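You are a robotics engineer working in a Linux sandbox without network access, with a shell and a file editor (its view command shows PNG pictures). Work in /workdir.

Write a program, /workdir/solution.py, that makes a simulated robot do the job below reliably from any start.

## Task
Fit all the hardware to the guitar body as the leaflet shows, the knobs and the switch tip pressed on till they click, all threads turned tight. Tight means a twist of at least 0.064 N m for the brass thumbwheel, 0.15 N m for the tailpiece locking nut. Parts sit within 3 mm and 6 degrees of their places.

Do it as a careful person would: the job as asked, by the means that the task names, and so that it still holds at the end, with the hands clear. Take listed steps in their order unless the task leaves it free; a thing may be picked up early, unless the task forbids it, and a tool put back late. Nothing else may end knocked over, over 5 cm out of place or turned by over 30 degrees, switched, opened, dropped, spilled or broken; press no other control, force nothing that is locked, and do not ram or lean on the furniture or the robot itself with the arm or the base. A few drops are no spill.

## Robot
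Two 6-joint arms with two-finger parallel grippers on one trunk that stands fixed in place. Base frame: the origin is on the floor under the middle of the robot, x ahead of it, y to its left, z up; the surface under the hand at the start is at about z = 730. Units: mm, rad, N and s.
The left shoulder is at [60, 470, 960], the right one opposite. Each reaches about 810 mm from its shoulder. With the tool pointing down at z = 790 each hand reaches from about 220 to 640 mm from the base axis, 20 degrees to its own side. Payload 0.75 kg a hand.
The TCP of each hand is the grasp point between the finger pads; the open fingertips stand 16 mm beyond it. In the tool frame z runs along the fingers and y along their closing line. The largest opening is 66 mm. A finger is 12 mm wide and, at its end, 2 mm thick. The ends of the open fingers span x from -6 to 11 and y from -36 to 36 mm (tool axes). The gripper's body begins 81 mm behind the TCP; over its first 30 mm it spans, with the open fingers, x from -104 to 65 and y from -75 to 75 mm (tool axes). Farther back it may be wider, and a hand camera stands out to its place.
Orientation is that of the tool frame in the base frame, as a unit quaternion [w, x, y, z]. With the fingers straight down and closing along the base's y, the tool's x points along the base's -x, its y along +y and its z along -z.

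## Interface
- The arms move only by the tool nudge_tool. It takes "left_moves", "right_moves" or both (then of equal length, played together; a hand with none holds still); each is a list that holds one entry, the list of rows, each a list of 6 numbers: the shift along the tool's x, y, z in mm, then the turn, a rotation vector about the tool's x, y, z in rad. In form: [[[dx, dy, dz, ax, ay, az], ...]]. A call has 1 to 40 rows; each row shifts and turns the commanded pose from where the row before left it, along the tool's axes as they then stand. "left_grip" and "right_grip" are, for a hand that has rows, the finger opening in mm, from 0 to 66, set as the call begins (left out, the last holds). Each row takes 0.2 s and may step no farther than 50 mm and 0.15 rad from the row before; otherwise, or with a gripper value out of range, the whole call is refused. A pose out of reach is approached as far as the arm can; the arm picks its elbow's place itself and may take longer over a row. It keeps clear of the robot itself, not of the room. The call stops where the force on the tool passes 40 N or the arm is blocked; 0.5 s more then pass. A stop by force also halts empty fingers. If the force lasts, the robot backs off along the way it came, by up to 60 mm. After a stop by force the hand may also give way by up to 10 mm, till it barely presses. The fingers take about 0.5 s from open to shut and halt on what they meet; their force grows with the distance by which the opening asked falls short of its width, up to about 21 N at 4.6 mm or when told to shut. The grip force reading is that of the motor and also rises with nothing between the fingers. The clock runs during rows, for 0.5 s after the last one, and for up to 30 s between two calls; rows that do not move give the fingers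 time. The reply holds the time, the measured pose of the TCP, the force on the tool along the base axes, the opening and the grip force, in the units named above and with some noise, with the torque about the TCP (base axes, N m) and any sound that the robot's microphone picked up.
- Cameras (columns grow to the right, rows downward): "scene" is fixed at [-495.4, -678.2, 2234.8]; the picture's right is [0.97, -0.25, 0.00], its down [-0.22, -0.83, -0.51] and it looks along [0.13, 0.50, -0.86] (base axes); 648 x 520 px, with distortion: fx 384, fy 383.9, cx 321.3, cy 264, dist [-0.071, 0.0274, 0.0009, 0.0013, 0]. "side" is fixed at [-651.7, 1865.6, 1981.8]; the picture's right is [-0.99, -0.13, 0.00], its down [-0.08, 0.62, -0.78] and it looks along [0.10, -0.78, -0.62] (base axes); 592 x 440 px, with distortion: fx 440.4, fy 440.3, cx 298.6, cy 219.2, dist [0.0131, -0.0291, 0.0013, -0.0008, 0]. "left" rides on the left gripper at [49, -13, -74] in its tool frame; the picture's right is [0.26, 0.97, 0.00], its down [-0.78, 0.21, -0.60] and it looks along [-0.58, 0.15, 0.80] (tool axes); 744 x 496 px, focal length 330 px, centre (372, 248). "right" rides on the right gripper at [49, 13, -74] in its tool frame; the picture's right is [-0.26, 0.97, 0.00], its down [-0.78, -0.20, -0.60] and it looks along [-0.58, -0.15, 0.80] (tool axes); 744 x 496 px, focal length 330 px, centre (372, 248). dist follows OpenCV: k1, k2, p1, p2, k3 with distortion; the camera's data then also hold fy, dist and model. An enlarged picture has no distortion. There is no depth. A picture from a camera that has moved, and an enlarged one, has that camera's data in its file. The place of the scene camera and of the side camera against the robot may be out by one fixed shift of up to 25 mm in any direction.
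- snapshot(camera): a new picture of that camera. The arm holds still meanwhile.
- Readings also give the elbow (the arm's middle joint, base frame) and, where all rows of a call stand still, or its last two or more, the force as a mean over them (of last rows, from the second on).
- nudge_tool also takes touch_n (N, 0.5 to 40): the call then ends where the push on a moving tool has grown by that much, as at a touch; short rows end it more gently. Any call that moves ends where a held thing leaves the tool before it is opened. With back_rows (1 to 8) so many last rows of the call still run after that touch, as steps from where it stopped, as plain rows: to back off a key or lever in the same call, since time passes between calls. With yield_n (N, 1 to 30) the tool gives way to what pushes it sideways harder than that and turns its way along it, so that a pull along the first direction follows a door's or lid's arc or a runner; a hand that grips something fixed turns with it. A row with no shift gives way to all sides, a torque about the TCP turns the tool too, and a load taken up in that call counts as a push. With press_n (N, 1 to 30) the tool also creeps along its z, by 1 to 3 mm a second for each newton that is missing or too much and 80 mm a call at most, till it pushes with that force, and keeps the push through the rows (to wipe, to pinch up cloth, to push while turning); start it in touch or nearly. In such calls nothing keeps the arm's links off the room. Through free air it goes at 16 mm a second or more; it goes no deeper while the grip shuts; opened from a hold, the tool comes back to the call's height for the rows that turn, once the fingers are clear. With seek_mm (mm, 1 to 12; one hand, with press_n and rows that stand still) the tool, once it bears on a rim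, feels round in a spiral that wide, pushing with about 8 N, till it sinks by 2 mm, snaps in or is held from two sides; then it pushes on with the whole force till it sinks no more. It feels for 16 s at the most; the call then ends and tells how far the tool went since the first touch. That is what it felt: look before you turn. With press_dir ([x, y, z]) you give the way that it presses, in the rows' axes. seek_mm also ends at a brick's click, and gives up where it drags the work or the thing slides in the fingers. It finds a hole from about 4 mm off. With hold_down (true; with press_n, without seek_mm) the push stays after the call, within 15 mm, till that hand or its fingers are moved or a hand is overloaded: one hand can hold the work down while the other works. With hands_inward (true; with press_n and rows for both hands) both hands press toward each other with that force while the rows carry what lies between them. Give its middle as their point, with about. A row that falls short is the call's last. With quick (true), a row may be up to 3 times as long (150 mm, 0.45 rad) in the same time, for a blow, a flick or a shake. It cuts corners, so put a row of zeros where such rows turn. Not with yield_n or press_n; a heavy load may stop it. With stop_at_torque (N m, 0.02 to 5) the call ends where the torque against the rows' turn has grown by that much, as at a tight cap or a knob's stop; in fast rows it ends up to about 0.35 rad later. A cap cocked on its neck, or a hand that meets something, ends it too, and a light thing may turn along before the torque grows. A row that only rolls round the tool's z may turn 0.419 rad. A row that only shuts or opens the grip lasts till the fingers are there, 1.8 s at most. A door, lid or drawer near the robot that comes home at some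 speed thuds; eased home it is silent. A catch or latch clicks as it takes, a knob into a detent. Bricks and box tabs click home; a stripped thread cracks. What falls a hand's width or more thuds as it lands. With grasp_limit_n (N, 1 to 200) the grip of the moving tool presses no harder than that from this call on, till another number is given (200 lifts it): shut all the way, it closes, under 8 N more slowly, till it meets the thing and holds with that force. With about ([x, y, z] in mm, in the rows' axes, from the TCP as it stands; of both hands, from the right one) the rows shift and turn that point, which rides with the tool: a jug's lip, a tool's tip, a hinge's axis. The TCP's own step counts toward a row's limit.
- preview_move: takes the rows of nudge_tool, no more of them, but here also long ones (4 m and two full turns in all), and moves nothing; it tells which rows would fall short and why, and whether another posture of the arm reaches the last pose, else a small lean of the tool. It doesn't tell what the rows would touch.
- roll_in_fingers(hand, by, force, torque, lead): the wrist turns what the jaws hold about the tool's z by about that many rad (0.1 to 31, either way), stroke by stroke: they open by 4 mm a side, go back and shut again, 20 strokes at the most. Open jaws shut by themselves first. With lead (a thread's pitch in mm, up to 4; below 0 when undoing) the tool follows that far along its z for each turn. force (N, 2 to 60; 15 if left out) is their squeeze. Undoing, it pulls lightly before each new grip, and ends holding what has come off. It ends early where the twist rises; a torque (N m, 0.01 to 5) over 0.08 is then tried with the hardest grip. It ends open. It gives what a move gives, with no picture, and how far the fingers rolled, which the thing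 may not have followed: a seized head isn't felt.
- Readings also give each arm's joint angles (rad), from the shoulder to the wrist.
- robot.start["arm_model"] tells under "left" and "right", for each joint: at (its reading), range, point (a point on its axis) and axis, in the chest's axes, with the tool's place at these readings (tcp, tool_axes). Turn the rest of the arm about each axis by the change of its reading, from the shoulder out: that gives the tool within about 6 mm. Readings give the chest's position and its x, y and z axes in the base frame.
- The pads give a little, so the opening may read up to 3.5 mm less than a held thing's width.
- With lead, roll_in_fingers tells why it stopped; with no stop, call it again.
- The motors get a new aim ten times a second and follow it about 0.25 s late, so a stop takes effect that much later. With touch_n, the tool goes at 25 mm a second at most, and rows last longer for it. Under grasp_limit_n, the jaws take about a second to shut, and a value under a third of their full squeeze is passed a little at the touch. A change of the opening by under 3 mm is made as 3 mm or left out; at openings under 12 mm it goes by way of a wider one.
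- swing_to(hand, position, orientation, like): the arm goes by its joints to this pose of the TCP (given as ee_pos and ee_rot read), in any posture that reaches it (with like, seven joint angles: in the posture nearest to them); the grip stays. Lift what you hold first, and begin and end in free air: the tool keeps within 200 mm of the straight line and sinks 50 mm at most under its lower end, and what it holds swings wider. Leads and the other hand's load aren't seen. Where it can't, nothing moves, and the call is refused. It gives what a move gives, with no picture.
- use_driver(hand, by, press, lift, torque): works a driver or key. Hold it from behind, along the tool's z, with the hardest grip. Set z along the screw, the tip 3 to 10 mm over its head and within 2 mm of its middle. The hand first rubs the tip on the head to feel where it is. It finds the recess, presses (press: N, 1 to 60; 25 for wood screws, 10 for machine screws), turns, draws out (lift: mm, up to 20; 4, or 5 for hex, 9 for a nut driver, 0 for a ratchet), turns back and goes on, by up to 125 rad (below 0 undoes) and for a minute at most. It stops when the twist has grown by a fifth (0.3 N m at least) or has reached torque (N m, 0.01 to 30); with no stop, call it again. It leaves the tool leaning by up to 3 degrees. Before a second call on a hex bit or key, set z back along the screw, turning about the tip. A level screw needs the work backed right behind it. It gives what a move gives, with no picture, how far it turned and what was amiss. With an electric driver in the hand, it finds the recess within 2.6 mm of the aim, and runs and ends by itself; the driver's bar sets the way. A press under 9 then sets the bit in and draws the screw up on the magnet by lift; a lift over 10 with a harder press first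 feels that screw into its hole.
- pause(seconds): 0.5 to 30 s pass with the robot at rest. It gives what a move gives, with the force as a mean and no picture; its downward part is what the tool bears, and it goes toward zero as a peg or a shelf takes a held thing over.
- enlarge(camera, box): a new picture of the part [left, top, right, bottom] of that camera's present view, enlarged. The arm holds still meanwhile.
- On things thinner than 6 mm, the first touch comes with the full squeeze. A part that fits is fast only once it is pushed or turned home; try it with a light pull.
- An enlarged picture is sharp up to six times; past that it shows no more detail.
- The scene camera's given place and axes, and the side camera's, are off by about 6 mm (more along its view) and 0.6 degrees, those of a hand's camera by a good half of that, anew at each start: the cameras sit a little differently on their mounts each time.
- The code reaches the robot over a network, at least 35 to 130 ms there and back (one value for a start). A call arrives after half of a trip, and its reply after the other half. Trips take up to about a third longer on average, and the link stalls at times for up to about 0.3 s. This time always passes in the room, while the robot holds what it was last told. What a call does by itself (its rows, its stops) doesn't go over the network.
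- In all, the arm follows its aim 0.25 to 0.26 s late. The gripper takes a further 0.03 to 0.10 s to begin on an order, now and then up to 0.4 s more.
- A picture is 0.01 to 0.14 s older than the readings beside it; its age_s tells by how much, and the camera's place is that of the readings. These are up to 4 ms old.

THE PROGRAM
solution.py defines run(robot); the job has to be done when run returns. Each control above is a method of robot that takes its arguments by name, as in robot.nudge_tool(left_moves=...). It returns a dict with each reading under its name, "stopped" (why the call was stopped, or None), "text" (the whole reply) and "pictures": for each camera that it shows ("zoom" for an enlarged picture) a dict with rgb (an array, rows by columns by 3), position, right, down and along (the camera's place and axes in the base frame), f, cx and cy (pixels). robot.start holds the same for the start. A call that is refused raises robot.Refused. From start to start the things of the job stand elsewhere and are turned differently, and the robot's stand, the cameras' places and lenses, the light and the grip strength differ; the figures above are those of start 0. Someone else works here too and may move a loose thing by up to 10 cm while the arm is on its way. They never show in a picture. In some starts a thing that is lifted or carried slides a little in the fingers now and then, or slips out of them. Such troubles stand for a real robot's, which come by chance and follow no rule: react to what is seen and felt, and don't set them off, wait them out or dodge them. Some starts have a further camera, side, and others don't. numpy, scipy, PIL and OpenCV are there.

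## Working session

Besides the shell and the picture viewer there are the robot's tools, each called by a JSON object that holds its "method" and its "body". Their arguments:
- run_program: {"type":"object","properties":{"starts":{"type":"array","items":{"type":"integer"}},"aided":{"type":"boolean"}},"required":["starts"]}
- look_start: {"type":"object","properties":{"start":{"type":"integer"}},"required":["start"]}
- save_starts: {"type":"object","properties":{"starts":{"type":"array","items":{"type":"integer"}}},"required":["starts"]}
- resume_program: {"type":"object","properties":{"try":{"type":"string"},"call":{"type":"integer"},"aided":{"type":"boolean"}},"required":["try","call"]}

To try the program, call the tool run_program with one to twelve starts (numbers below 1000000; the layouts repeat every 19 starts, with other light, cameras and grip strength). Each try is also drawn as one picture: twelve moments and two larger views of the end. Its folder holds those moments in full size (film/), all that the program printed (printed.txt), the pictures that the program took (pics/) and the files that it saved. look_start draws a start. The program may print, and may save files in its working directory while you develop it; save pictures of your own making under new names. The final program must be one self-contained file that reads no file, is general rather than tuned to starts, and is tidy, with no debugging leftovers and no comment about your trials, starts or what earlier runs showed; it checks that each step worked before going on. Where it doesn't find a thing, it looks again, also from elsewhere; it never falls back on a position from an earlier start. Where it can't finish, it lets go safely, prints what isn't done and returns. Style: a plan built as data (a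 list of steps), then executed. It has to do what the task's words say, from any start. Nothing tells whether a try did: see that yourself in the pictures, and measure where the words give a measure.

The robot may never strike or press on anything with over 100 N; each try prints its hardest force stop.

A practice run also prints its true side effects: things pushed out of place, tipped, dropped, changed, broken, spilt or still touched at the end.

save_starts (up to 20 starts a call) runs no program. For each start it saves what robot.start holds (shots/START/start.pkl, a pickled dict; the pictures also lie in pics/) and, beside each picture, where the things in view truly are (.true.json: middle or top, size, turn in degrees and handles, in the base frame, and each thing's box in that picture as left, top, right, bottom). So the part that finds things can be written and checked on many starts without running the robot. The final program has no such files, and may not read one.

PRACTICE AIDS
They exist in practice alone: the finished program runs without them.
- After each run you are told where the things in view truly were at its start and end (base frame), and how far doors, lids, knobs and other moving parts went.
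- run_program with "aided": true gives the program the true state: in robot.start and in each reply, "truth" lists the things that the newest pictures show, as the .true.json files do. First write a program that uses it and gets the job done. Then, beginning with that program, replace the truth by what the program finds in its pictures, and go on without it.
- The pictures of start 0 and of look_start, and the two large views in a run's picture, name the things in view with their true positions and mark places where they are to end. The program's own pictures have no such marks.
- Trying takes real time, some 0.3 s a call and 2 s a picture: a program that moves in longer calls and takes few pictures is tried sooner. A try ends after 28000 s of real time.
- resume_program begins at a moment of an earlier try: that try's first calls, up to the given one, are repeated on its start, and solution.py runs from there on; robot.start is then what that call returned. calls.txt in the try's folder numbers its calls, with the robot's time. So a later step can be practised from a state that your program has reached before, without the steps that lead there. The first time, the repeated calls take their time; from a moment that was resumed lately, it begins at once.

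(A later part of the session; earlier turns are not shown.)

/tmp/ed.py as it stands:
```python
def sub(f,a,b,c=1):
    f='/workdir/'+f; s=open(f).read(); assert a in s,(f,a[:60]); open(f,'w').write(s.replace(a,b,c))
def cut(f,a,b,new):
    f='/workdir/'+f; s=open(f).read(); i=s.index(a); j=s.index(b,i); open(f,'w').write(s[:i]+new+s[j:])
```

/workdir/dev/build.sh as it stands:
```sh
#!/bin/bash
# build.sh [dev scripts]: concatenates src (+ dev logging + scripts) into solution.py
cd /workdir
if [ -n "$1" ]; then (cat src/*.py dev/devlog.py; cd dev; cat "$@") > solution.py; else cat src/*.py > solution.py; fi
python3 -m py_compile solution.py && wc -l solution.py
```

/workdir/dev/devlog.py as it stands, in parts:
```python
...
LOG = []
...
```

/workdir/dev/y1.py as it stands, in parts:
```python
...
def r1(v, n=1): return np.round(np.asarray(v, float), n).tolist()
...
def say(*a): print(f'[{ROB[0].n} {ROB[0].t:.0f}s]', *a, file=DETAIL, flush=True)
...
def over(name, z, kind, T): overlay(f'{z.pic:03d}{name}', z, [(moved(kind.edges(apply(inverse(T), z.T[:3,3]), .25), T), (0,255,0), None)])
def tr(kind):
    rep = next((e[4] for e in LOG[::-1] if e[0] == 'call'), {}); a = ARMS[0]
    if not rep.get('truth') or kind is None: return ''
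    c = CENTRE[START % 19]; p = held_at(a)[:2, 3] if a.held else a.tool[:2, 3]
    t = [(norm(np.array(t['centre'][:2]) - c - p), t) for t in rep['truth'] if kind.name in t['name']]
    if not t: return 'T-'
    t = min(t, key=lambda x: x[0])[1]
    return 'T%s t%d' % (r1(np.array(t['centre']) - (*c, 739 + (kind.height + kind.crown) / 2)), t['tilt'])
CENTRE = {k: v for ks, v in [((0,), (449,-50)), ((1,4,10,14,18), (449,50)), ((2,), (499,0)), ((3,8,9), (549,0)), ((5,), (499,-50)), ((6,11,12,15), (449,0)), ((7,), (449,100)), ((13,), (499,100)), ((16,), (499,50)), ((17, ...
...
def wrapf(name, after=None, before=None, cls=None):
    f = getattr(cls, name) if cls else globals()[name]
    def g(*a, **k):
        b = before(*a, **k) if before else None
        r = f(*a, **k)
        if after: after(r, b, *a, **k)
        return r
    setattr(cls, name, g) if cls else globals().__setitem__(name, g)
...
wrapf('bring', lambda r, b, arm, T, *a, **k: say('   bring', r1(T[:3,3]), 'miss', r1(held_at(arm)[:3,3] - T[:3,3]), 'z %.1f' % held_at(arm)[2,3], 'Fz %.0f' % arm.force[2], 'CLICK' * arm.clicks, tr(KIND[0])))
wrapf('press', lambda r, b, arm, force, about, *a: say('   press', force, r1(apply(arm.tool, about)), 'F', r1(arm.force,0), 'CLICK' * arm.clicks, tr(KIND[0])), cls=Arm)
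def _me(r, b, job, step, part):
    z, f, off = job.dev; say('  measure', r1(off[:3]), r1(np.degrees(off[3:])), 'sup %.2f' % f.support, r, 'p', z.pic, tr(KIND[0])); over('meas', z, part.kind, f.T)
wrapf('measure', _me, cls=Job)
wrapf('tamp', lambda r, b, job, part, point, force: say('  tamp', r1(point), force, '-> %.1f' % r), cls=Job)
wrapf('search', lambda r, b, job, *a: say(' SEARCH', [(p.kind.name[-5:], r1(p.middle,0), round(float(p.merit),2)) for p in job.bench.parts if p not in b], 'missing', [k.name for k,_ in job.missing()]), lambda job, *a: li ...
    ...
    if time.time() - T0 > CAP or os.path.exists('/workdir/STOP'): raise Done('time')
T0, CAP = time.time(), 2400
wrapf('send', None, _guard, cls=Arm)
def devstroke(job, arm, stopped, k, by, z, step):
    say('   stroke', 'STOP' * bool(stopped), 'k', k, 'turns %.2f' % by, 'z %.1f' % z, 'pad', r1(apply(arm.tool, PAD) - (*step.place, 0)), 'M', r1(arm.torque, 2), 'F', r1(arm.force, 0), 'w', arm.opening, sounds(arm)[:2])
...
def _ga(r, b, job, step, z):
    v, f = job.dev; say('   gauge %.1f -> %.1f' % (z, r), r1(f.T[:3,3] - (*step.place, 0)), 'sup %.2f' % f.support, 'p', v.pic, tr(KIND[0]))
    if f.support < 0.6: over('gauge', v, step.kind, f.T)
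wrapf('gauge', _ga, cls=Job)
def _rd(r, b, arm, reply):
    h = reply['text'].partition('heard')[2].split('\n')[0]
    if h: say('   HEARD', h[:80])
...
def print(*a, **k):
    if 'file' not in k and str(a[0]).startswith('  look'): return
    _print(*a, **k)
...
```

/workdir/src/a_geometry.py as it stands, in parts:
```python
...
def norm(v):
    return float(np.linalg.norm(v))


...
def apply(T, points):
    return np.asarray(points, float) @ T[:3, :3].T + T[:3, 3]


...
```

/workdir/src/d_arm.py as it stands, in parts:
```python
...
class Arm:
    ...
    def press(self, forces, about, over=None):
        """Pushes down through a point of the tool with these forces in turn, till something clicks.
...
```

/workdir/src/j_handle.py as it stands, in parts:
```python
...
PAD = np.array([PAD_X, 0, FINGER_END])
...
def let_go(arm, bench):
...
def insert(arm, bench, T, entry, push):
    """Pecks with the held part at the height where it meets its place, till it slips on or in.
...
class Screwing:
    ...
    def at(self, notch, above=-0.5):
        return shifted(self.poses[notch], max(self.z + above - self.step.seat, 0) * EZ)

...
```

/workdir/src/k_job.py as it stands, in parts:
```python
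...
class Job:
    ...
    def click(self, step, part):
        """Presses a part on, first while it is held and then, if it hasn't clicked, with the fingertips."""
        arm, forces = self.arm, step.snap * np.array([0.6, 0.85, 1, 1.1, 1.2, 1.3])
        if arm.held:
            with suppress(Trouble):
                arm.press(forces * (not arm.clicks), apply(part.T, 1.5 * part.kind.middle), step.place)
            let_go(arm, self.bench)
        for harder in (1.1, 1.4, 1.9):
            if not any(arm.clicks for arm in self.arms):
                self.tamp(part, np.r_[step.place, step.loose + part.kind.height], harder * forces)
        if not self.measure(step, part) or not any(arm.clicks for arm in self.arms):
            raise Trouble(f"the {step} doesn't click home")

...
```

```bash
cd /workdir; cat > /tmp/e2.py <<'EOF'
import sys; sys.path.insert(0,'/tmp')
from ed import *
sub('src/k_job.py','''        if arm.held:
            with suppress(Trouble):
                arm.press(forces * (not arm.clicks), apply(part.T, 1.5 * part.kind.middle), step.place)
            let_go(arm, self.bench)
''','''        if arm.held and not arm.clicks:
            with suppress(Trouble):
                arm.press(forces, apply(part.T, 1.5 * part.kind.middle), step.place)
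        if arm.held:
            let_go(arm, self.bench)
''')
y='dev/y1.py'
cut(y,"wrapf('press'","def _me(",'''_send0 = Arm.send
def _press(arm, forces, about, over=None):
    def send(a, aims, *x, **k):
        _send0(a, aims, *x, **k); say('   press', r1(forces[min(n[0], len(forces) - 1)]), r1(apply(arm.tool, about)), 'F', r1(arm.force,0), 'CLICK' * arm.clicks, tr(KIND[0])); n[0] += 1
    n = [0]; arm.send = send.__get__(arm)
    try: _press0(arm, forces, about, over)
    finally: del arm.send
_press0 = Arm.press; Arm.press = _press
''')
sub(y,"say('  tamp', r1(point), force,","say('  tamp', r1(point),")
cut(y,"def devstroke(","def _rd(",'''def _ga(r, b, s):
    v, f = s.dev; say('   gauge %.1f -> %.1f' % (b, s.z), r1(f.T[:3,3] - (*s.step.place, 0)), 'sup %.2f' % f.support, 'p', v.pic, tr(KIND[0]))
    if f.support < 0.6: over('gauge', v, s.step.kind, f.T)
wrapf('gauge', _ga, lambda s: s.z, cls=Screwing)
def yaw(s):
    rep = next((e[4] for e in LOG[::-1] if e[0] == 'call'), {})
    t = [t for t in rep.get('truth', []) if s.step.kind.name in t['name'] and norm(np.array(t['centre'][:2]) - CENTRE[START % 19] - s.step.place) < 12]
    return 'yaw %d' % t[0]['yaw'] if t else ''
def _st(s, lift): say('   stroke', s.notch, 'z %.1f' % s.z, 'pad', r1(apply(s.arm.tool, PAD) - apply(s.at(s.notch), PAD)), 'tw %.2f' % s.arm.twist, yaw(s)) if lift < 2 else 0
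wrapf('turn_back', None, _st, cls=Screwing)
wrapf('wring', lambda r, b, s: say('   wring', [int(100 * t) for t in s.devtwists[2:]], 'pad', r1(apply(s.arm.tool, PAD) - apply(s.at(s.notch), PAD)), yaw(s)), cls=Screwing)
wrapf('work', lambda r, b, s: say('   screwed', r, yaw(s)), cls=Screwing)
''')
sub(y,"T0, CAP = time.time(), 2400","T0, CAP = time.time(), 2400 if START < 1000 else 5400")
EOF
python3 /tmp/e2.py; dev/build.sh y1.py; python3 -c "
for s in (140,143,155,158,159,117,119,136,138,141,147,76,77,78,79,80,81,82,83): print(s, s%19, (s//19)%5, end=' | ')"; free -m
```

```text
2205 solution.py
140 7 2 | 143 10 2 | 155 3 3 | 158 6 3 | 159 7 3 | 117 3 1 | 119 5 1 | 136 3 2 | 138 5 2 | 141 8 2 | 147 14 2 | 76 0 4 | 77 1 4 | 78 2 4 | 79 3 4 | 80 4 4 | 81 5 4 | 82 6 4 | 83 7 4 |                total        used        free      shared  buff/cache   available
Mem:            3984         293        3755          13         119        3691
Swap:              0           0           0
```

{"method": "run_program", "body": {"starts": [140,138,117,155,159,76,79,93,82], "aided": true}}

```text
start 140: the program ran to its end; ended at 1080 s after 558 calls; force stops 0; side effects: none; picture: runs/030_start140/film.png
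truly, at the start (base frame, mm): maple pickup shim middle [451.0, -140.0, 743.0], turned 79.0 degrees; nickel pickup middle [460.0, -302.0, 740.0], turned -82.0 degrees; pickup surround middle [550.0, -158.0, 750.0], turned -90.0 degrees; maple pickup shim middle [339.0, -188.0, 743.0], turned 170.0 degrees; nickel pickup middle [440.0, -234.0, 749.0], turned -90.0 degrees; pickup surround middle [550.0, -234.0, 750.0], turned -90.0 degrees; six-saddle bridge middle [532.0, 390.0, 752.0], turned 0.0 degrees; tailpiece bar middle [578.0, 390.0, 754.0], turned 0.0 degrees; brass thumbwheel middle [482.0, 440.0, 749.0], turned 90.0 degrees; tailpiece locking nut middle [440.0, 486.0, 739.0], turned 2.0 degrees; brass thumbwheel middle [482.0, 388.0, 749.0], turned 90.0 degrees; tailpiece locking nut middle [430.0, 405.0, 745.0], turned 69.0 degrees; white volume knob middle [371.0, 336.0, 746.0], turned -138.0 degrees; white volume knob middle [285.0, 399.0, 746.0], turned 143.0 degrees; black tone knob middle [270.0, 154.0, 742.0], turned -17.0 degrees; black tone knob middle [317.0, 329.0, 746.0], turned 69.0 degrees
truly, at the end (base frame, mm): maple pickup shim middle [451.0, -140.0, 743.0], turned 79.0 degrees; nickel pickup middle [460.0, -302.0, 740.0], turned -82.0 degrees; pickup surround middle [550.0, -158.0, 750.0], turned -90.0 degrees; maple pickup shim middle [339.0, -188.0, 743.0], turned 170.0 degrees; nickel pickup middle [440.0, -234.0, 749.0], turned -90.0 degrees; pickup surround middle [550.0, -234.0, 750.0], turned -90.0 degrees; six-saddle bridge middle [531.0, 390.0, 752.0], turned 0.0 degrees; tailpiece bar middle [450.0, 202.0, 792.0], turned -90.0 degrees; brass thumbwheel middle [481.0, 440.0, 749.0], turned 90.0 degrees; tailpiece locking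 nut middle [490.0, 202.0, 802.0], turned -27.0 degrees; brass thumbwheel middle [481.0, 388.0, 749.0], turned 90.0 degrees; tailpiece locking nut middle [408.0, 202.0, 802.0], turned -16.0 degrees; white volume knob middle [370.0, 336.0, 746.0], turned -138.0 degrees; white volume knob middle [284.0, 399.0, 746.0], turned 143.0 degrees; black tone knob middle [269.0, 154.0, 742.0], turned -17.0 degrees; black tone knob middle [316.0, 329.0, 746.0], turned 69.0 degrees
locking nut at (41, 102): the locking nut isn't at [ -9. 386.   1.]
locking nut at (41, 102): no part is to be seen at [ 72. 442.   1.]
locking nut at (41, 102): the locking nut at (41, 102) doesn't screw down
locking nut at (41, 102): the left arm was stopped: stopped in row 6 (left hand): the held thing left the tool; the commanded pose is now the measured one
ended 
rss 210 calls 558 pics 87 t 1080.1 real 1606 cpu 46

start 138: the program ran to its end; ended at 554 s after 283 calls; force stops 0; side effects: none; picture: runs/030_start138/film.png
truly, at the start (base frame, mm): maple pickup shim middle [389.0, -308.0, 743.0], turned -90.0 degrees; nickel pickup middle [490.0, -308.0, 749.0], turned -90.0 degrees; pickup surround middle [600.0, -308.0, 750.0], turned -90.0 degrees; maple pickup shim middle [339.0, -414.0, 743.0], turned 79.0 degrees; nickel pickup middle [628.0, -453.0, 740.0], turned -93.0 degrees; pickup surround middle [600.0, -384.0, 750.0], turned -90.0 degrees; six-saddle bridge middle [582.0, 240.0, 752.0], turned 0.0 degrees; tailpiece bar middle [628.0, 240.0, 754.0], turned 0.0 degrees; brass thumbwheel middle [532.0, 290.0, 749.0], turned 90.0 degrees; tailpiece locking nut middle [484.0, 335.0, 739.0], turned -1.0 degrees; brass thumbwheel middle [532.0, 238.0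, 749.0], turned 90.0 degrees; tailpiece locking nut middle [480.0, 226.0, 745.0], turned 90.0 degrees; white volume knob middle [331.0, 310.0, 746.0], turned -176.0 degrees; white volume knob middle [403.0, 286.0, 746.0], turned 119.0 degrees; black tone knob middle [414.0, 336.0, 737.0], turned -79.0 degrees; black tone knob middle [334.0, 218.0, 746.0], turned 56.0 degrees
truly, at the end (base frame, mm): maple pickup shim middle [389.0, -308.0, 743.0], turned -90.0 degrees; nickel pickup middle [490.0, -308.0, 749.0], turned -90.0 degrees; pickup surround middle [600.0, -308.0, 750.0], turned -90.0 degrees; maple pickup shim middle [339.0, -414.0, 743.0], turned 79.0 degrees; nickel pickup middle [628.0, -453.0, 740.0], turned -93.0 degrees; pickup surround middle [600.0, -384.0, 750.0], turned -90.0 degrees; six-saddle bridge middle [582.0, 240.0, 752.0], turned 0.0 degrees; tailpiece bar middle [500.0, 52.0, 792.0], turned 90.0 degrees; tailpiece locking nut middle [484.0, 335.0, 739.0], turned -1.0 degrees; tailpiece locking nut middle [458.0, 52.0, 802.0], turned 28.0 degrees; white volume knob middle [331.0, 310.0, 746.0], turned -176.0 degrees; white volume knob middle [403.0, 286.0, 746.0], turned 119.0 degrees; black tone knob middle [414.0, 336.0, 737.0], turned -79.0 degrees; black tone knob middle [334.0, 218.0, 746.0], turned 56.0 degrees; sunburst guitar body middle [499.0, -50.0, 771.0], turned -90.0 degrees; teal job board middle [494.0, -50.0, 740.0], turned -90.0 degrees
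locking nut at (-41, 102): the fingers don't get down
locking nut at (-41, 102): the fingers don't get down
locking nut at (-41, 102): the fingers don't get down
locking nut at (-41, 102): the fingers meet something on their way down
locking nut at (-41, 102): the fingers meet something on their way down
ended guard
rss 211 calls 283 pics 50 t 554.2 real 785 cpu 36

start 117: the program ran to its end; ended at 1141 s after 659 calls; force stops 0; side effects: none; picture: runs/030_start117/film.png
truly, at the start (base frame, mm): maple pickup shim middle [419.0, -261.0, 743.0], turned 123.0 degrees; nickel pickup middle [540.0, -258.0, 749.0], turned -90.0 degrees; pickup surround middle [650.0, -258.0, 750.0], turned -90.0 degrees; maple pickup shim middle [428.0, -351.0, 743.0], turned -32.0 degrees; nickel pickup middle [540.0, -334.0, 749.0], turned -90.0 degrees; pickup surround middle [650.0, -334.0, 750.0], turned -90.0 degrees; six-saddle bridge middle [632.0, 290.0, 752.0], turned 0.0 degrees; tailpiece bar middle [678.0, 290.0, 754.0], turned 0.0 degrees; brass thumbwheel middle [582.0, 340.0, 749.0], turned 90.0 degrees; tailpiece locking nut middle [530.0, 328.0, 745.0], turned 90.0 degrees; brass thumbwheel middle [582.0, 288.0, 749.0], turned 90.0 degrees; tailpiece locking nut middle [530.0, 276.0, 745.0], turned 90.0 degrees; white volume knob middle [369.0, 193.0, 742.0], turned -102.0 degrees; white volume knob middle [420.0, 255.0, 746.0], turned -18.0 degrees; black tone knob middle [472.0, 234.0, 746.0], turned 132.0 degrees; black tone knob middle [487.0, 388.0, 737.0], turned 178.0 degrees
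truly, at the end (base frame, mm): maple pickup shim middle [419.0, -261.0, 743.0], turned 123.0 degrees; nickel pickup middle [540.0, -257.0, 749.0], turned -90.0 degrees; pickup surround middle [650.0, -257.0, 750.0], turned -90.0 degrees; maple pickup shim middle [428.0, -351.0, 743.0], turned -32.0 degrees; nickel pickup middle [540.0, -333.0, 749.0], turned -90.0 degrees; pickup surround middle [650.0, -333.0, 750.0], turned -90.0 degrees; six-saddle bridge middle [632.0, 291.0, 752.0], turned 0.0 degrees; tailpiece bar middle [678.0, 291.0, 754.0], turned 0.0 degrees; tailpiece locking nut middle [530.0, 329.0, 745.0], turned 90.0 degrees; tailpiece locking nut middle [530.0, 277.0, 745.0], turned 90.0 degrees; white volume knob middle [368.0, 193.0, 741.0], turned -102.0 degrees; white volume knob middle [420.0, 255.0, 746.0], turned -18.0 degrees; black tone knob middle [472.0, 234.0, 746.0], turned 132.0 degrees; black tone knob middle [487.0, 388.0, 737.0], turned 178.0 degrees; switch tip middle [610.0, 397.0, 735.0], turned 149.0 degrees; mailer left inner wall middle [526.0, 189.0, 525.0], turned to -0.0 degrees (shut 90.0, open 0.0)
truly, parts that move: mailer left inner wall turns from 90 (shut) to 0 (open) degrees: -0 at the start, -0 to -0 on the way, -0 at the end; mailer front wall turns from 90 (shut) to 0 (open) degrees: 0 at the start, 0 to 0 on the way, 0 at the end; mailer left front ear turns from 90 (shut) to 0 (open) degrees: -0 at the start, -0 to -0 on the way, -0 at the end; mailer left outer wall turns from 90 (shut) to 0 (open) degrees: -0 at the start, -0 to -0 on the way, -0 at the end
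bridge at (0, 48): the fingers meet something on their way down
bridge at (0, 48): the fingers meet something on their way down
bridge at (0, 48): the fingers meet something on their way down
bridge at (0, 48): the fingers meet something on their way down
bridge at (0, 48): the fingers don't get down
ended guard
rss 248 calls 659 pics 58 t 1140.7 real 1645 cpu 36

start 155: the program ran to its end; ended at 388 s after 200 calls; force stops 0; side effects: none; picture: runs/030_start155/film.png
truly, at the start (base frame, mm): maple pickup shim middle [419.0, -261.0, 743.0], turned 123.0 degrees; nickel pickup middle [540.0, -258.0, 749.0], turned -90.0 degrees; pickup surround middle [650.0, -258.0, 750.0], turned -90.0 degrees; maple pickup shim middle [428.0, -351.0, 743.0], turned -32.0 degrees; nickel pickup middle [540.0, -334.0, 749.0], turned -90.0 degrees; pickup surround middle [650.0, -334.0, 750.0], turned -90.0 degrees; six-saddle bridge middle [632.0, 290.0, 752.0], turned 0.0 degrees; tailpiece bar middle [678.0, 290.0, 754.0], turned 0.0 degrees; brass thumbwheel middle [582.0, 340.0, 749.0], turned 90.0 degrees; tailpiece locking nut middle [530.0, 328.0, 745.0], turned 90.0 degrees; brass thumbwheel middle [582.0, 288.0, 749.0], turned 90.0 degrees; tailpiece locking nut middle [530.0, 276.0, 745.0], turned 90.0 degrees; white volume knob middle [369.0, 193.0, 742.0], turned -102.0 degrees; white volume knob middle [420.0, 255.0, 746.0], turned -18.0 degrees; black tone knob middle [472.0, 234.0, 746.0], turned 132.0 degrees; black tone knob middle [487.0, 388.0, 737.0], turned 178.0 degrees
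truly, at the end (base frame, mm): maple pickup shim middle [419.0, -261.0, 743.0], turned 123.0 degrees; nickel pickup middle [540.0, -258.0, 749.0], turned -90.0 degrees; pickup surround middle [650.0, -258.0, 750.0], turned -90.0 degrees; maple pickup shim middle [428.0, -351.0, 743.0], turned -32.0 degrees; nickel pickup middle [540.0, -334.0, 749.0], turned -90.0 degrees; pickup surround middle [650.0, -334.0, 750.0], turned -90.0 degrees; six-saddle bridge middle [632.0, 290.0, 752.0], turned 0.0 degrees; tailpiece bar middle [678.0, 290.0, 754.0], turned 0.0 degrees; brass thumbwheel middle [582.0, 340.0, 749.0], turned 90.0 degrees; tailpiece locking nut middle [530.0, 328.0, 745.0], turned 90.0 degrees; brass thumbwheel middle [582.0, 288.0, 749.0], turned 90.0 degrees; tailpiece locking nut middle [530.0, 276.0, 745.0], turned 90.0 degrees; white volume knob middle [457.0, 32.0, 791.0], turned -13.0 degrees; white volume knob middle [420.0, 255.0, 746.0], turned -18.0 degrees; black tone knob middle [461.0, 96.0, 791.0], turned -165.0 degrees; black tone knob middle [487.0, 388.0, 737.0], turned 178.0 degrees
truly, parts that move: mailer left front ear turns from 90 (shut) to 0 (open) degrees: -0 at the start, -0 to -0 on the way, -0 at the end; mailer front wall turns from 90 (shut) to 0 (open) degrees: 0 at the start, 0 to 0 on the way, 0 at the end
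ended 
rss 203 calls 200 pics 62 t 387.1 real 574 cpu 38

start 159: the program ran to its end; ended at 522 s after 321 calls; force stops 0; side effects: none; picture: runs/030_start159/film.png
truly, at the start (base frame, mm): maple pickup shim middle [451.0, -140.0, 743.0], turned 79.0 degrees; nickel pickup middle [461.0, -302.0, 740.0], turned -82.0 degrees; pickup surround middle [550.0, -158.0, 750.0], turned -90.0 degrees; maple pickup shim middle [339.0, -188.0, 743.0], turned 170.0 degrees; nickel pickup middle [440.0, -234.0, 749.0], turned -90.0 degrees; pickup surround middle [550.0, -234.0, 750.0], turned -90.0 degrees; six-saddle bridge middle [532.0, 390.0, 752.0], turned 0.0 degrees; tailpiece bar middle [578.0, 390.0, 754.0], turned 0.0 degrees; brass thumbwheel middle [482.0, 440.0, 749.0], turned 90.0 degrees; tailpiece locking nut middle [440.0, 486.0, 739.0], turned 2.0 degrees; brass thumbwheel middle [482.0, 388.0, 749.0], turned 90.0 degrees; tailpiece locking nut middle [430.0, 405.0, 745.0], turned 69.0 degrees; white volume knob middle [371.0, 336.0, 746.0], turned -138.0 degrees; white volume knob middle [285.0, 399.0, 746.0], turned 143.0 degrees; black tone knob middle [270.0, 154.0, 742.0], turned -17.0 degrees; black tone knob middle [317.0, 329.0, 746.0], turned 69.0 degrees
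truly, at the end (base frame, mm): maple pickup shim middle [450.0, -140.0, 743.0], turned 79.0 degrees; nickel pickup middle [461.0, -302.0, 740.0], turned -82.0 degrees; pickup surround middle [549.0, -159.0, 750.0], turned -90.0 degrees; maple pickup shim middle [338.0, -188.0, 743.0], turned 170.0 degrees; nickel pickup middle [439.0, -234.0, 749.0], turned -90.0 degrees; pickup surround middle [549.0, -235.0, 750.0], turned -90.0 degrees; six-saddle bridge middle [531.0, 389.0, 752.0], turned 0.0 degrees; tailpiece bar middle [577.0, 389.0, 754.0], turned 0.0 degrees; brass thumbwheel middle [481.0, 439.0, 749.0], turned 90.0 degrees; tailpiece locking nut middle [440.0, 486.0, 739.0], turned 2.0 degrees; brass thumbwheel middle [481.0, 387.0, 749.0], turned 90.0 degrees; tailpiece locking nut middle [429.0, 405.0, 745.0], turned 69.0 degrees; white volume knob middle [370.0, 336.0, 746.0], turned -138.0 degrees; white volume knob middle [284.0, 399.0, 746.0], turned 143.0 degrees; black tone knob middle [269.0, 154.0, 742.0], turned -17.0 degrees; black tone knob middle [316.0, 329.0, 746.0], turned 69.0 degrees
switch tip at (88, -134): the switch tip at (88, -134) doesn't click home
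switch tip at (88, -134): the switch tip at (88, -134) doesn't click home
switch tip at (88, -134): the switch tip at (88, -134) doesn't click home
switch tip at (88, -134): the switch tip at (88, -134) doesn't click home
switch tip at (88, -134): the switch tip at (88, -134) doesn't click home
ended guard
rss 212 calls 321 pics 56 t 521.9 real 923 cpu 44

start 76: the program ran to its end; ended at 442 s after 264 calls; force stops 0; side effects: none; picture: runs/030_start76/film.png
truly, at the start (base frame, mm): maple pickup shim middle [339.0, -308.0, 743.0], turned -90.0 degrees; nickel pickup middle [440.0, -308.0, 749.0], turned -90.0 degrees; pickup surround middle [550.0, -308.0, 750.0], turned -90.0 degrees; maple pickup shim middle [329.0, -369.0, 743.0], turned -70.0 degrees; nickel pickup middle [458.0, -469.0, 740.0], turned -104.0 degrees; pickup surround middle [550.0, -384.0, 750.0], turned -90.0 degrees; six-saddle bridge middle [532.0, 240.0, 752.0], turned 0.0 degrees; tailpiece bar middle [578.0, 240.0, 754.0], turned 0.0 degrees; brass thumbwheel middle [482.0, 290.0, 749.0], turned 90.0 degrees; tailpiece locking nut middle [430.0, 278.0, 745.0], turned 90.0 degrees; brass thumbwheel middle [482.0, 238.0, 749.0], turned 90.0 degrees; tailpiece locking nut middle [430.0, 226.0, 745.0], turned 90.0 degrees; white volume knob middle [315.0, 327.0, 743.0], turned -38.0 degrees; white volume knob middle [424.0, 183.0, 746.0], turned 122.0 degrees; black tone knob middle [365.0, 243.0, 746.0], turned 148.0 degrees; black tone knob middle [283.0, 210.0, 746.0], turned -105.0 degrees
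truly, at the end (base frame, mm): maple pickup shim middle [450.0, -49.0, 769.0], turned 90.0 degrees; nickel pickup middle [450.0, -49.0, 783.0], turned 90.0 degrees; pickup surround middle [450.0, -49.0, 785.0], turned -90.0 degrees; maple pickup shim middle [450.0, -139.0, 769.0], turned -90.0 degrees; nickel pickup middle [450.0, -139.0, 783.0], turned 90.0 degrees; pickup surround middle [450.0, -139.0, 785.0], turned -90.0 degrees; six-saddle bridge middle [532.0, 240.0, 752.0], turned 0.0 degrees; tailpiece bar middle [578.0, 240.0, 754.0], turned 0.0 degrees; brass thumbwheel middle [482.0, 290.0, 749.0], turned 90.0 degrees; tailpiece locking nut middle [430.0, 278.0, 745.0], turned 90.0 degrees; brass thumbwheel middle [482.0, 238.0, 749.0], turned 90.0 degrees; tailpiece locking nut middle [430.0, 226.0, 745.0], turned 90.0 degrees; white volume knob middle [315.0, 327.0, 742.0], turned -39.0 degrees; white volume knob middle [424.0, 183.0, 746.0], turned 122.0 degrees; black tone knob middle [365.0, 243.0, 746.0], turned 148.0 degrees; black tone knob middle [283.0, 210.0, 746.0], turned -105.0 degrees
ended 
rss 209 calls 264 pics 79 t 441.5 real 621 cpu 37

start 79: the program ran to its end; ended at 470 s after 280 calls; force stops 0; side effects: none; picture: runs/030_start79/film.png
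truly, at the start (base frame, mm): maple pickup shim middle [419.0, -261.0, 743.0], turned 122.0 degrees; nickel pickup middle [540.0, -258.0, 749.0], turned -90.0 degrees; pickup surround middle [650.0, -258.0, 750.0], turned -90.0 degrees; maple pickup shim middle [428.0, -351.0, 743.0], turned -32.0 degrees; nickel pickup middle [540.0, -334.0, 749.0], turned -90.0 degrees; pickup surround middle [650.0, -334.0, 750.0], turned -90.0 degrees; six-saddle bridge middle [632.0, 290.0, 752.0], turned 0.0 degrees; tailpiece bar middle [678.0, 290.0, 754.0], turned 0.0 degrees; brass thumbwheel middle [582.0, 340.0, 749.0], turned 90.0 degrees; tailpiece locking nut middle [530.0, 328.0, 745.0], turned 90.0 degrees; brass thumbwheel middle [582.0, 288.0, 749.0], turned 90.0 degrees; tailpiece locking nut middle [530.0, 276.0, 745.0], turned 90.0 degrees; white volume knob middle [369.0, 193.0, 742.0], turned -102.0 degrees; white volume knob middle [420.0, 255.0, 746.0], turned -18.0 degrees; black tone knob middle [472.0, 234.0, 746.0], turned 132.0 degrees; black tone knob middle [487.0, 388.0, 737.0], turned 178.0 degrees
truly, at the end (base frame, mm): maple pickup shim middle [550.0, 0.0, 769.0], turned -90.0 degrees; nickel pickup middle [549.0, 0.0, 783.0], turned -91.0 degrees; pickup surround middle [548.0, -1.0, 785.0], turned -91.0 degrees; maple pickup shim middle [548.0, -91.0, 769.0], turned 89.0 degrees; nickel pickup middle [550.0, -90.0, 783.0], turned -90.0 degrees; pickup surround middle [549.0, -90.0, 785.0], turned -90.0 degrees; six-saddle bridge middle [632.0, 290.0, 752.0], turned 0.0 degrees; tailpiece bar middle [678.0, 290.0, 754.0], turned 0.0 degrees; white volume knob middle [369.0, 193.0, 742.0], turned -102.0 degrees; white volume knob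 middle [420.0, 255.0, 746.0], turned -18.0 degrees; black tone knob middle [472.0, 234.0, 746.0], turned 132.0 degrees; black tone knob middle [487.0, 388.0, 737.0], turned 178.0 degrees; sunburst guitar body middle [549.0, 0.0, 771.0], turned -90.0 degrees; teal job board middle [544.0, 0.0, 740.0], turned -90.0 degrees; mailer right outer wall middle [526.0, -120.0, 525.0], turned to -0.0 degrees (shut 90.0, open 0.0); leaflet middle [833.0, 54.0, 863.0], turned -93.0 degrees
truly, parts that move: mailer left inner wall turns from 90 (shut) to 0 (open) degrees: -0 at the start, -0 to -0 on the way, -0 at the end; mailer left front ear turns from 90 (shut) to 0 (open) degrees: -0 at the start, -0 to -0 on the way, -0 at the end; mailer front wall turns from 90 (shut) to 0 (open) degrees: 0 at the start, 0 to 0 on the way, 0 at the end; mailer left outer wall turns from 90 (shut) to 0 (open) degrees: -0 at the start, -0 to -0 on the way, -0 at the end; mailer right inner wall turns from 90 (shut) to 0 (open) degrees: -0 at the start, -0 to -0 on the way, -0 at the end; mailer right front ear turns from 90 (shut) to 0 (open) degrees: -0 at the start, -0 to -0 on the way, -0 at the end; mailer right outer wall turns from 90 (shut) to 0 (open) degrees: -0 at the start, -0 to -0 on the way, -0 at the end
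ended 
rss 209 calls 280 pics 80 t 469.4 real 678 cpu 42

start 93: the program ran to its end; ended at 1079 s after 558 calls; force stops 0; side effects: none; picture: runs/030_start93/film.png
truly, at the start (base frame, mm): maple pickup shim middle [439.0, -158.0, 743.0], turned -90.0 degrees; nickel pickup middle [540.0, -158.0, 749.0], turned -90.0 degrees; pickup surround middle [650.0, -158.0, 750.0], turned -90.0 degrees; maple pickup shim middle [392.0, -286.0, 740.0], turned -52.0 degrees; nickel pickup middle [562.0, -304.0, 740.0], turned 66.0 degrees; pickup surround middle [650.0, -234.0, 750.0], turned -90.0 degrees; six-saddle bridge middle [632.0, 390.0, 752.0], turned 0.0 degrees; tailpiece bar middle [678.0, 390.0, 754.0], turned 0.0 degrees; brass thumbwheel middle [582.0, 440.0, 749.0], turned 90.0 degrees; tailpiece locking nut middle [530.0, 428.0, 745.0], turned 90.0 degrees; brass thumbwheel middle [582.0, 388.0, 749.0], turned 90.0 degrees; tailpiece locking nut middle [546.0, 367.0, 745.0], turned 175.0 degrees; white volume knob middle [476.0, 365.0, 746.0], turned -14.0 degrees; white volume knob middle [365.0, 330.0, 737.0], turned -77.0 degrees; black tone knob middle [423.0, 351.0, 746.0], turned 156.0 degrees; black tone knob middle [370.0, 422.0, 742.0], turned 176.0 degrees
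truly, at the end (base frame, mm): maple pickup shim middle [550.0, 100.0, 769.0], turned 90.0 degrees; nickel pickup middle [550.0, 99.0, 783.0], turned 90.0 degrees; pickup surround middle [550.0, 99.0, 785.0], turned 90.0 degrees; maple pickup shim middle [549.0, 10.0, 769.0], turned 90.0 degrees; nickel pickup middle [549.0, 9.0, 783.0], turned -90.0 degrees; pickup surround middle [549.0, 10.0, 785.0], turned -90.0 degrees; six-saddle bridge middle [632.0, 390.0, 752.0], turned 0.0 degrees; tailpiece bar middle [678.0, 390.0, 754.0], turned 0.0 degrees; brass thumbwheel middle [582.0, 440.0, 749.0], turned 90.0 degrees; tailpiece locking nut middle [530.0, 428.0, 745.0], turned 90.0 degrees; brass thumbwheel middle [582.0, 388.0, 749.0], turned 90.0 degrees; tailpiece locking nut middle [546.0, 367.0, 745.0], turned 175.0 degrees; white volume knob middle [476.0, 365.0, 746.0], turned -14.0 degrees; white volume knob middle [365.0, 330.0, 737.0], turned -77.0 degrees; black tone knob middle [423.0, 351.0, 746.0], turned 156.0 degrees; black tone knob middle [370.0, 422.0, 742.0], turned 176.0 degrees
pickup at (0, -90): the pickup isn't at [  13. -404.    1.]
surround at (0, 0): the surround can't be put down as it is held
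surround at (0, 0): the surround can't be put down as it is held
ended 
rss 248 calls 558 pics 176 t 1078.6 real 1250 cpu 117

start 82: the program ran to its end; ended at 494 s after 286 calls; force stops 0; side effects: none; picture: runs/030_start82/film.png
truly, at the start (base frame, mm): maple pickup shim middle [358.0, -273.0, 743.0], turned 16.0 degrees; nickel pickup middle [453.0, -260.0, 749.0], turned -63.0 degrees; pickup surround middle [550.0, -258.0, 750.0], turned -90.0 degrees; maple pickup shim middle [351.0, -361.0, 743.0], turned -126.0 degrees; nickel pickup middle [451.0, -388.0, 745.0], turned 88.0 degrees; pickup surround middle [550.0, -334.0, 750.0], turned -90.0 degrees; six-saddle bridge middle [532.0, 290.0, 752.0], turned 0.0 degrees; tailpiece bar middle [578.0, 290.0, 754.0], turned 0.0 degrees; brass thumbwheel middle [482.0, 340.0, 749.0], turned 90.0 degrees; tailpiece locking nut middle [443.0, 332.0, 745.0], turned -150.0 degrees; brass thumbwheel middle [482.0, 288.0, 749.0], turned 90.0 degrees; tailpiece locking nut middle [430.0, 276.0, 745.0], turned 90.0 degrees; white volume knob middle [269.0, 215.0, 742.0], turned -98.0 degrees; black tone knob middle [480.0, 388.0, 737.0], turned 93.0 degrees; black tone knob middle [373.0, 388.0, 737.0], turned 63.0 degrees; sunburst guitar body middle [449.0, 0.0, 771.0], turned -90.0 degrees
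truly, at the end (base frame, mm): maple pickup shim middle [450.0, -1.0, 769.0], turned 90.0 degrees; nickel pickup middle [448.0, 1.0, 783.0], turned 90.0 degrees; pickup surround middle [448.0, 1.0, 785.0], turned -90.0 degrees; maple pickup shim middle [450.0, -88.0, 769.0], turned 90.0 degrees; nickel pickup middle [450.0, -89.0, 783.0], turned -90.0 degrees; pickup surround middle [451.0, -89.0, 785.0], turned -90.0 degrees; six-saddle bridge middle [532.0, 290.0, 752.0], turned 0.0 degrees; tailpiece bar middle [578.0, 290.0, 754.0], turned 0.0 degrees; white volume knob middle [302.0, 340.0, 746.0], turned 71.0 degrees; white volume knob middle [269.0, 215.0, 742.0], turned -98.0 degrees; switch tip middle [263.0, 157.0, 737.0], turned -152.0 degrees; sunburst guitar body middle [449.0, 0.0, 771.0], turned -90.0 degrees; teal job board middle [444.0, 0.0, 740.0], turned -90.0 degrees; leaflet middle [806.0, 14.0, 863.0], turned -102.0 degrees; green job board middle [504.0, 0.0, 453.0], turned -90.0 degrees
ended 
rss 220 calls 286 pics 87 t 494.0 real 616 cpu 37
```

```bash
cd /workdir; grep -n "wring\|stroke\|gauge\|STROKE\|screwed\|RECOVER\|STEP" runs/030_start138/detail.txt | cut -c1-150; tail -22 runs/030_start138/detail.txt | cut -c1-150
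```

```text
1:[2 4s] STEP tailpiece at (0, 102)
51:[92 216s] STEP locking nut at (-41, 102)
67:[119 261s]  STROKE left tilt 0 deg 330.0
69:[122 264s]    gauge 62.6 -> 62.6 [-0.1, 0.1, 62.6] sup 0.87 p 44 T[-41.0, 102.0, 63.0] t0
71:[131 282s]    stroke 44 z 61.7 pad [-0.2, -0.2, 1.3] tw 0.00 yaw 26
73:[140 308s]    stroke 44 z 60.9 pad [-0.8, 0.4, 0.8] tw 0.05 yaw 56
75:[149 328s]    stroke 8 z 60.8 pad [0.3, -0.4, 1.5] tw 0.05 yaw -3
77:[152 332s]    gauge 60.8 -> 60.9 [-0.0, 0.1, 60.9] sup 0.86 p 45 T[-41.0, 102.0, 61.0] t0
79:[156 345s]    stroke 44 z 60.0 pad [-0.2, -0.2, -0.8] tw 0.01 yaw 26
81:[166 374s]    stroke 44 z 59.2 pad [-0.1, -0.4, 1.4] tw 0.02 yaw 56
83:[175 393s]    stroke 8 z 59.1 pad [0.5, -0.1, 1.7] tw 0.04 yaw -3
85:[178 397s]    gauge 59.1 -> 58.8 [0.0, 0.1, 58.8] sup 0.90 p 46 T[-41.0, 102.0, 59.0] t0
87:[185 414s]    stroke 44 z 58.0 pad [0.1, -0.4, 0.2] tw 0.03 yaw 27
89:[193 432s] RECOVER the fingers don't get down
90:[195 434s] STEP locking nut at (-41, 102)
91:[195 434s]  STROKE left tilt 0 deg 330.0
93:[198 437s]    gauge 62.6 -> 57.4 [-0.0, 0.0, 57.4] sup 0.61 p 47 T[-41.0, 102.0, 58.0] t0
95:[208 450s]    wring [3, -1, 5, 3, 4, 3] pad [1.3, 0.4, -0.4] yaw -63
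97:[222 470s]    wring [2, 7, 6, 7, 4, -2] pad [-0.3, -0.6, 0.4] yaw -152
99:[237 492s]    wring [4, -1, 5, 3, 2, 4] pad [0.1, -0.2, 2.3] yaw 118
101:[252 513s]    wring [7, 2, 3, 3, 1, 5] pad [0.7, -0.1, 2.6] yaw 28
103:[260 526s] RECOVER the fingers don't get down
104:[262 529s] STEP locking nut at (-41, 102)
105:[262 529s]  STROKE left tilt 0 deg 330.0
107:[265 532s]    gauge 62.6 -> 56.9 [-0.0, 0.1, 56.2] sup 0.59 p 48 T[-41.0, 102.0, 57.0] t0
109:[272 541s] RECOVER the fingers don't get down
110:[274 545s] STEP locking nut at (-41, 102)
111:[274 545s]  STROKE left tilt 0 deg 330.0
113:[277 547s]    gauge 62.6 -> 56.9 [0.1, -0.1, 56.6] sup 0.58 p 49 T[-41.0, 102.0, 57.0] t0
114:[278 549s] RECOVER the fingers meet something on their way down
115:[279 550s] STEP locking nut at (-41, 102)
116:[279 550s]  STROKE left tilt 0 deg 330.0
118:[282 552s]    gauge 62.6 -> 56.9 [0.2, -0.1, 56.5] sup 0.70 p 50 T[-41.0, 102.0, 57.0] t0
119:[283 554s] RECOVER the fingers meet something on their way down
[230 483s]   reach [0.3, 0.1, 2.3] n 4
[237 492s]    wring [4, -1, 5, 3, 2, 4] pad [0.1, -0.2, 2.3] yaw 118
[245 505s]   reach [-0.5, 0.2, 2.9] n 4
[252 513s]    wring [7, 2, 3, 3, 1, 5] pad [0.7, -0.1, 2.6] yaw 28
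[260 526s]   reach [0.5, 0.6, 3.7] n 4
[260 526s] RECOVER the fingers don't get down
[262 529s] STEP locking nut at (-41, 102)
[262 529s]  STROKE left tilt 0 deg 330.0
[265 532s]   look l p 48 sup 0.95 n 215 [0.1, 0.1, -0.1] sd [0.14, 0.11, 0.09] 
[265 532s]    gauge 62.6 -> 56.9 [-0.0, 0.1, 56.2] sup 0.59 p 48 T[-41.0, 102.0, 57.0] t0
[272 541s]   reach [0.3, -0.6, 4.3] n 4
[272 541s] RECOVER the fingers don't get down
[274 545s] STEP locking nut at (-41, 102)
[274 545s]  STROKE left tilt 0 deg 330.0
[277 547s]   look l p 49 sup 0.94 n 201 [0.1, -0.1, 0.2] sd [0.15, 0.12, 0.09] 
[277 547s]    gauge 62.6 -> 56.9 [0.1, -0.1, 56.6] sup 0.58 p 49 T[-41.0, 102.0, 57.0] t0
[278 549s] RECOVER the fingers meet something on their way down
[279 550s] STEP locking nut at (-41, 102)
[279 550s]  STROKE left tilt 0 deg 330.0
[282 552s]   look l p 50 sup 0.95 n 224 [-0.1, 0.0, 0.0] sd [0.13, 0.11, 0.09] 
[282 552s]    gauge 62.6 -> 56.9 [0.2, -0.1, 56.5] sup 0.70 p 50 T[-41.0, 102.0, 57.0] t0
[283 554s] RECOVER the fingers meet something on their way down
```

```bash
cd /workdir; grep -n "wring\|gauge\|STROKE\|screwed\|RECOVER\|STEP" runs/030_start117/detail.txt | cut -c1-150 | head -50; grep -n "STEP bridge" -A14 runs/030_start117/detail.txt | head -34| cut -c1-150
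```

```text
1:[2 4s] STEP thumbwheel at (-37, 48)
45:[80 189s]  STROKE left tilt 20 deg 120.0
47:[85 202s]    gauge 48.7 -> 48.8 [0.0, -0.3, 48.8] sup 0.72 p 31 T[-37.0, 48.0, 48.0] t0
61:[128 290s]    gauge 47.2 -> 47.1 [-0.1, 0.1, 47.1] sup 0.74 p 32 T[-37.0, 48.0, 47.0] t0
75:[168 376s]    gauge 45.5 -> 45.6 [-0.1, 0.1, 45.6] sup 0.73 p 33 T[-37.0, 49.0, 45.0] t0
87:[200 444s]    gauge 44.3 -> 44.2 [-0.0, 0.1, 44.2] sup 0.73 p 34 T[-37.0, 49.0, 44.0] t0
89:[208 454s]    wring [0, 2, -1, -1, -1, -12] pad [-0.7, 0.9, -1.0] yaw -149
91:[221 473s]    wring [-2, 0, -3, 0, 8, 12] pad [-0.6, 0.7, -1.2] yaw 128
93:[229 486s]    wring [3, 12, 4] pad [-1.5, 0.9, 0.2] yaw 128
95:[238 498s]    wring [2, 10, 1] pad [-2.2, 1.4, -0.4] yaw 128
97:[249 512s]    wring [2, 2, 0, 8, 6, 14] pad [0.2, -2.6, 2.3] yaw 128
98:[251 516s]    screwed True yaw 128
101:[254 517s] STEP thumbwheel at (37, 48)
119:[281 556s]  STROKE left tilt 35 deg 75.0
121:[285 567s]    gauge 48.7 -> 48.6 [-0.0, -0.0, 48.6] sup 0.62 p 43 T[37.0, 49.0, 48.0] t0
143:[349 677s]    gauge 47.0 -> 46.9 [0.0, -0.1, 46.9] sup 0.73 p 44 T[37.0, 49.0, 47.0] t0
165:[424 799s]    gauge 45.4 -> 45.3 [-0.0, 0.0, 45.3] sup 0.73 p 45 T[37.0, 49.0, 45.0] t0
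181:[466 876s]    gauge 44.2 -> 44.2 [0.0, 0.0, 44.2] sup 0.74 p 46 T[37.0, 49.0, 44.0] t0
183:[474 885s]    wring [-7, -2, -8, -10, -2] pad [-0.4, 0.6, 0.2] yaw 123
185:[487 903s]    wring [1, -6, -12, -12, -9] pad [-0.3, 0.2, -0.5] yaw 59
187:[497 918s]    wring [-3, -3, 8, -3, 14] pad [-0.1, -0.4, 0.2] yaw 4
189:[509 934s]    wring [8, 4, 0, -1, -1] pad [-0.2, 0.1, 0.5] yaw 3
191:[520 951s]    wring [2, -1, 0, 0, 6] pad [-0.7, 1.0, -0.4] yaw 3
193:[530 965s]    wring [4, -10, 6, 4, 6] pad [-0.6, 0.5, 0.0] yaw 3
195:[537 977s]    wring [10, -1] pad [-1.2, 0.6, -0.0] yaw 3
197:[550 993s]    wring [-3, 0, 5, 7, 4] pad [-0.3, -0.3, 1.1] yaw 3
199:[563 1011s]    wring [4, -2, -2, -3, 2] pad [-0.1, -0.7, 1.2] yaw 3
201:[576 1029s]    wring [8, -5, -2, 6, 9] pad [-0.6, 0.9, -1.1] yaw 3
203:[585 1042s]    wring [10, 0] pad [-1.9, 1.1, -0.7] yaw 3
205:[593 1053s]    wring [11, 3] pad [-1.2, 0.8, -0.1] yaw 3
207:[603 1066s]    wring [12, 8] pad [-0.3, 0.5, 0.7] yaw 3
208:[605 1070s]    screwed True yaw 3
211:[608 1072s] STEP bridge at (0, 48)
216:[616 1085s] RECOVER the fingers meet something on their way down
217:[618 1088s] STEP bridge at (0, 48)
222:[624 1095s] RECOVER the fingers meet something on their way down
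223:[626 1099s] STEP bridge at (0, 48)
228:[635 1110s] RECOVER the fingers meet something on their way down
229:[637 1112s] STEP bridge at (0, 48)
234:[646 1124s] RECOVER the fingers meet something on their way down
235:[648 1127s] STEP bridge at (0, 48)
241:[659 1141s] RECOVER the fingers don't get down
211:[608 1072s] STEP bridge at (0, 48)
212-[608 1072s]  PICK bridge [82.9, 290.1, 11.8] left tilt -25 cost 2.9
213-[612 1081s]   look l p 49 sup 1.00 n 39 [-0.2, 0.2, -0.1] sd [0.42, 0.47, 0.68] 
214-[613 1081s]   seen bridge [83.0, 290.0, 11.6] [0.03, -0.01, 1.0] merit 0.82 p 50
215-[615 1084s]   reach [0.8, 0.3, 2.9] n 2
216-[616 1085s] RECOVER the fingers meet something on their way down
217:[618 1088s] STEP bridge at (0, 48)
218-[618 1088s]  PICK bridge [83.0, 290.0, 11.6] left tilt -24 cost 3.0
219-[621 1092s]   look l p 51 sup 1.00 n 40 [-0.1, -0.0, -0.1] sd [0.4, 0.48, 0.68] 
220-[622 1092s]   seen bridge [82.9, 289.9, 11.6] [0.03, -0.01, 1.0] merit 0.79 p 52
221-[623 1094s]   reach [0.6, 0.3, 2.2] n 1
222-[624 1095s] RECOVER the fingers meet something on their way down
223:[626 1099s] STEP bridge at (0, 48)
224-[626 1099s]  PICK bridge [82.9, 289.9, 11.6] left tilt -24 cost 3.0
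225-[629 1102s]   look l p 53 sup 1.00 n 40 [-0.1, -0.0, -0.0] sd [0.39, 0.47, 0.68] 
226-[630 1102s]   seen bridge [82.9, 289.8, 11.7] [0.03, -0.01, 1.0] merit 0.76 p 54
227-[634 1108s]   reach [1.5, -0.4, 6.2] n 4
228-[635 1110s] RECOVER the fingers meet something on their way down
229:[637 1112s] STEP bridge at (0, 48)
230-[637 1112s]  PICK bridge [82.9, 289.8, 11.7] left tilt -25 cost 3.0
231-[640 1116s]   look l p 55 sup 1.00 n 41 [0.2, 0.1, 0.1] sd [0.4, 0.48, 0.68] 
232-[641 1116s]   seen bridge [82.9, 289.9, 11.6] [0.03, -0.01, 1.0] merit 0.78 p 56
233-[645 1123s]   reach [1.4, -1.3, 7.6] n 4
234-[646 1124s] RECOVER the fingers meet something on their way down
235:[648 1127s] STEP bridge at (0, 48)
236-[648 1127s]  PICK bridge [82.9, 289.9, 11.6] left tilt -24 cost 3.0
237-[651 1131s]   look l p 57 sup 1.00 n 41 [-0.0, 0.0, -0.0] sd [0.39, 0.48, 0.68] 
238-[652 1131s]   seen bridge [82.9, 289.9, 11.6] [0.03, -0.01, 1.0] merit 0.77 p 58
239-[653 1133s]   reach [-0.2, -0.3, 3.8] n 1
240-[659 1141s]   reach [0.4, -0.9, 5.0] n 4
241-[659 1141s] RECOVER the fingers don't get down
```

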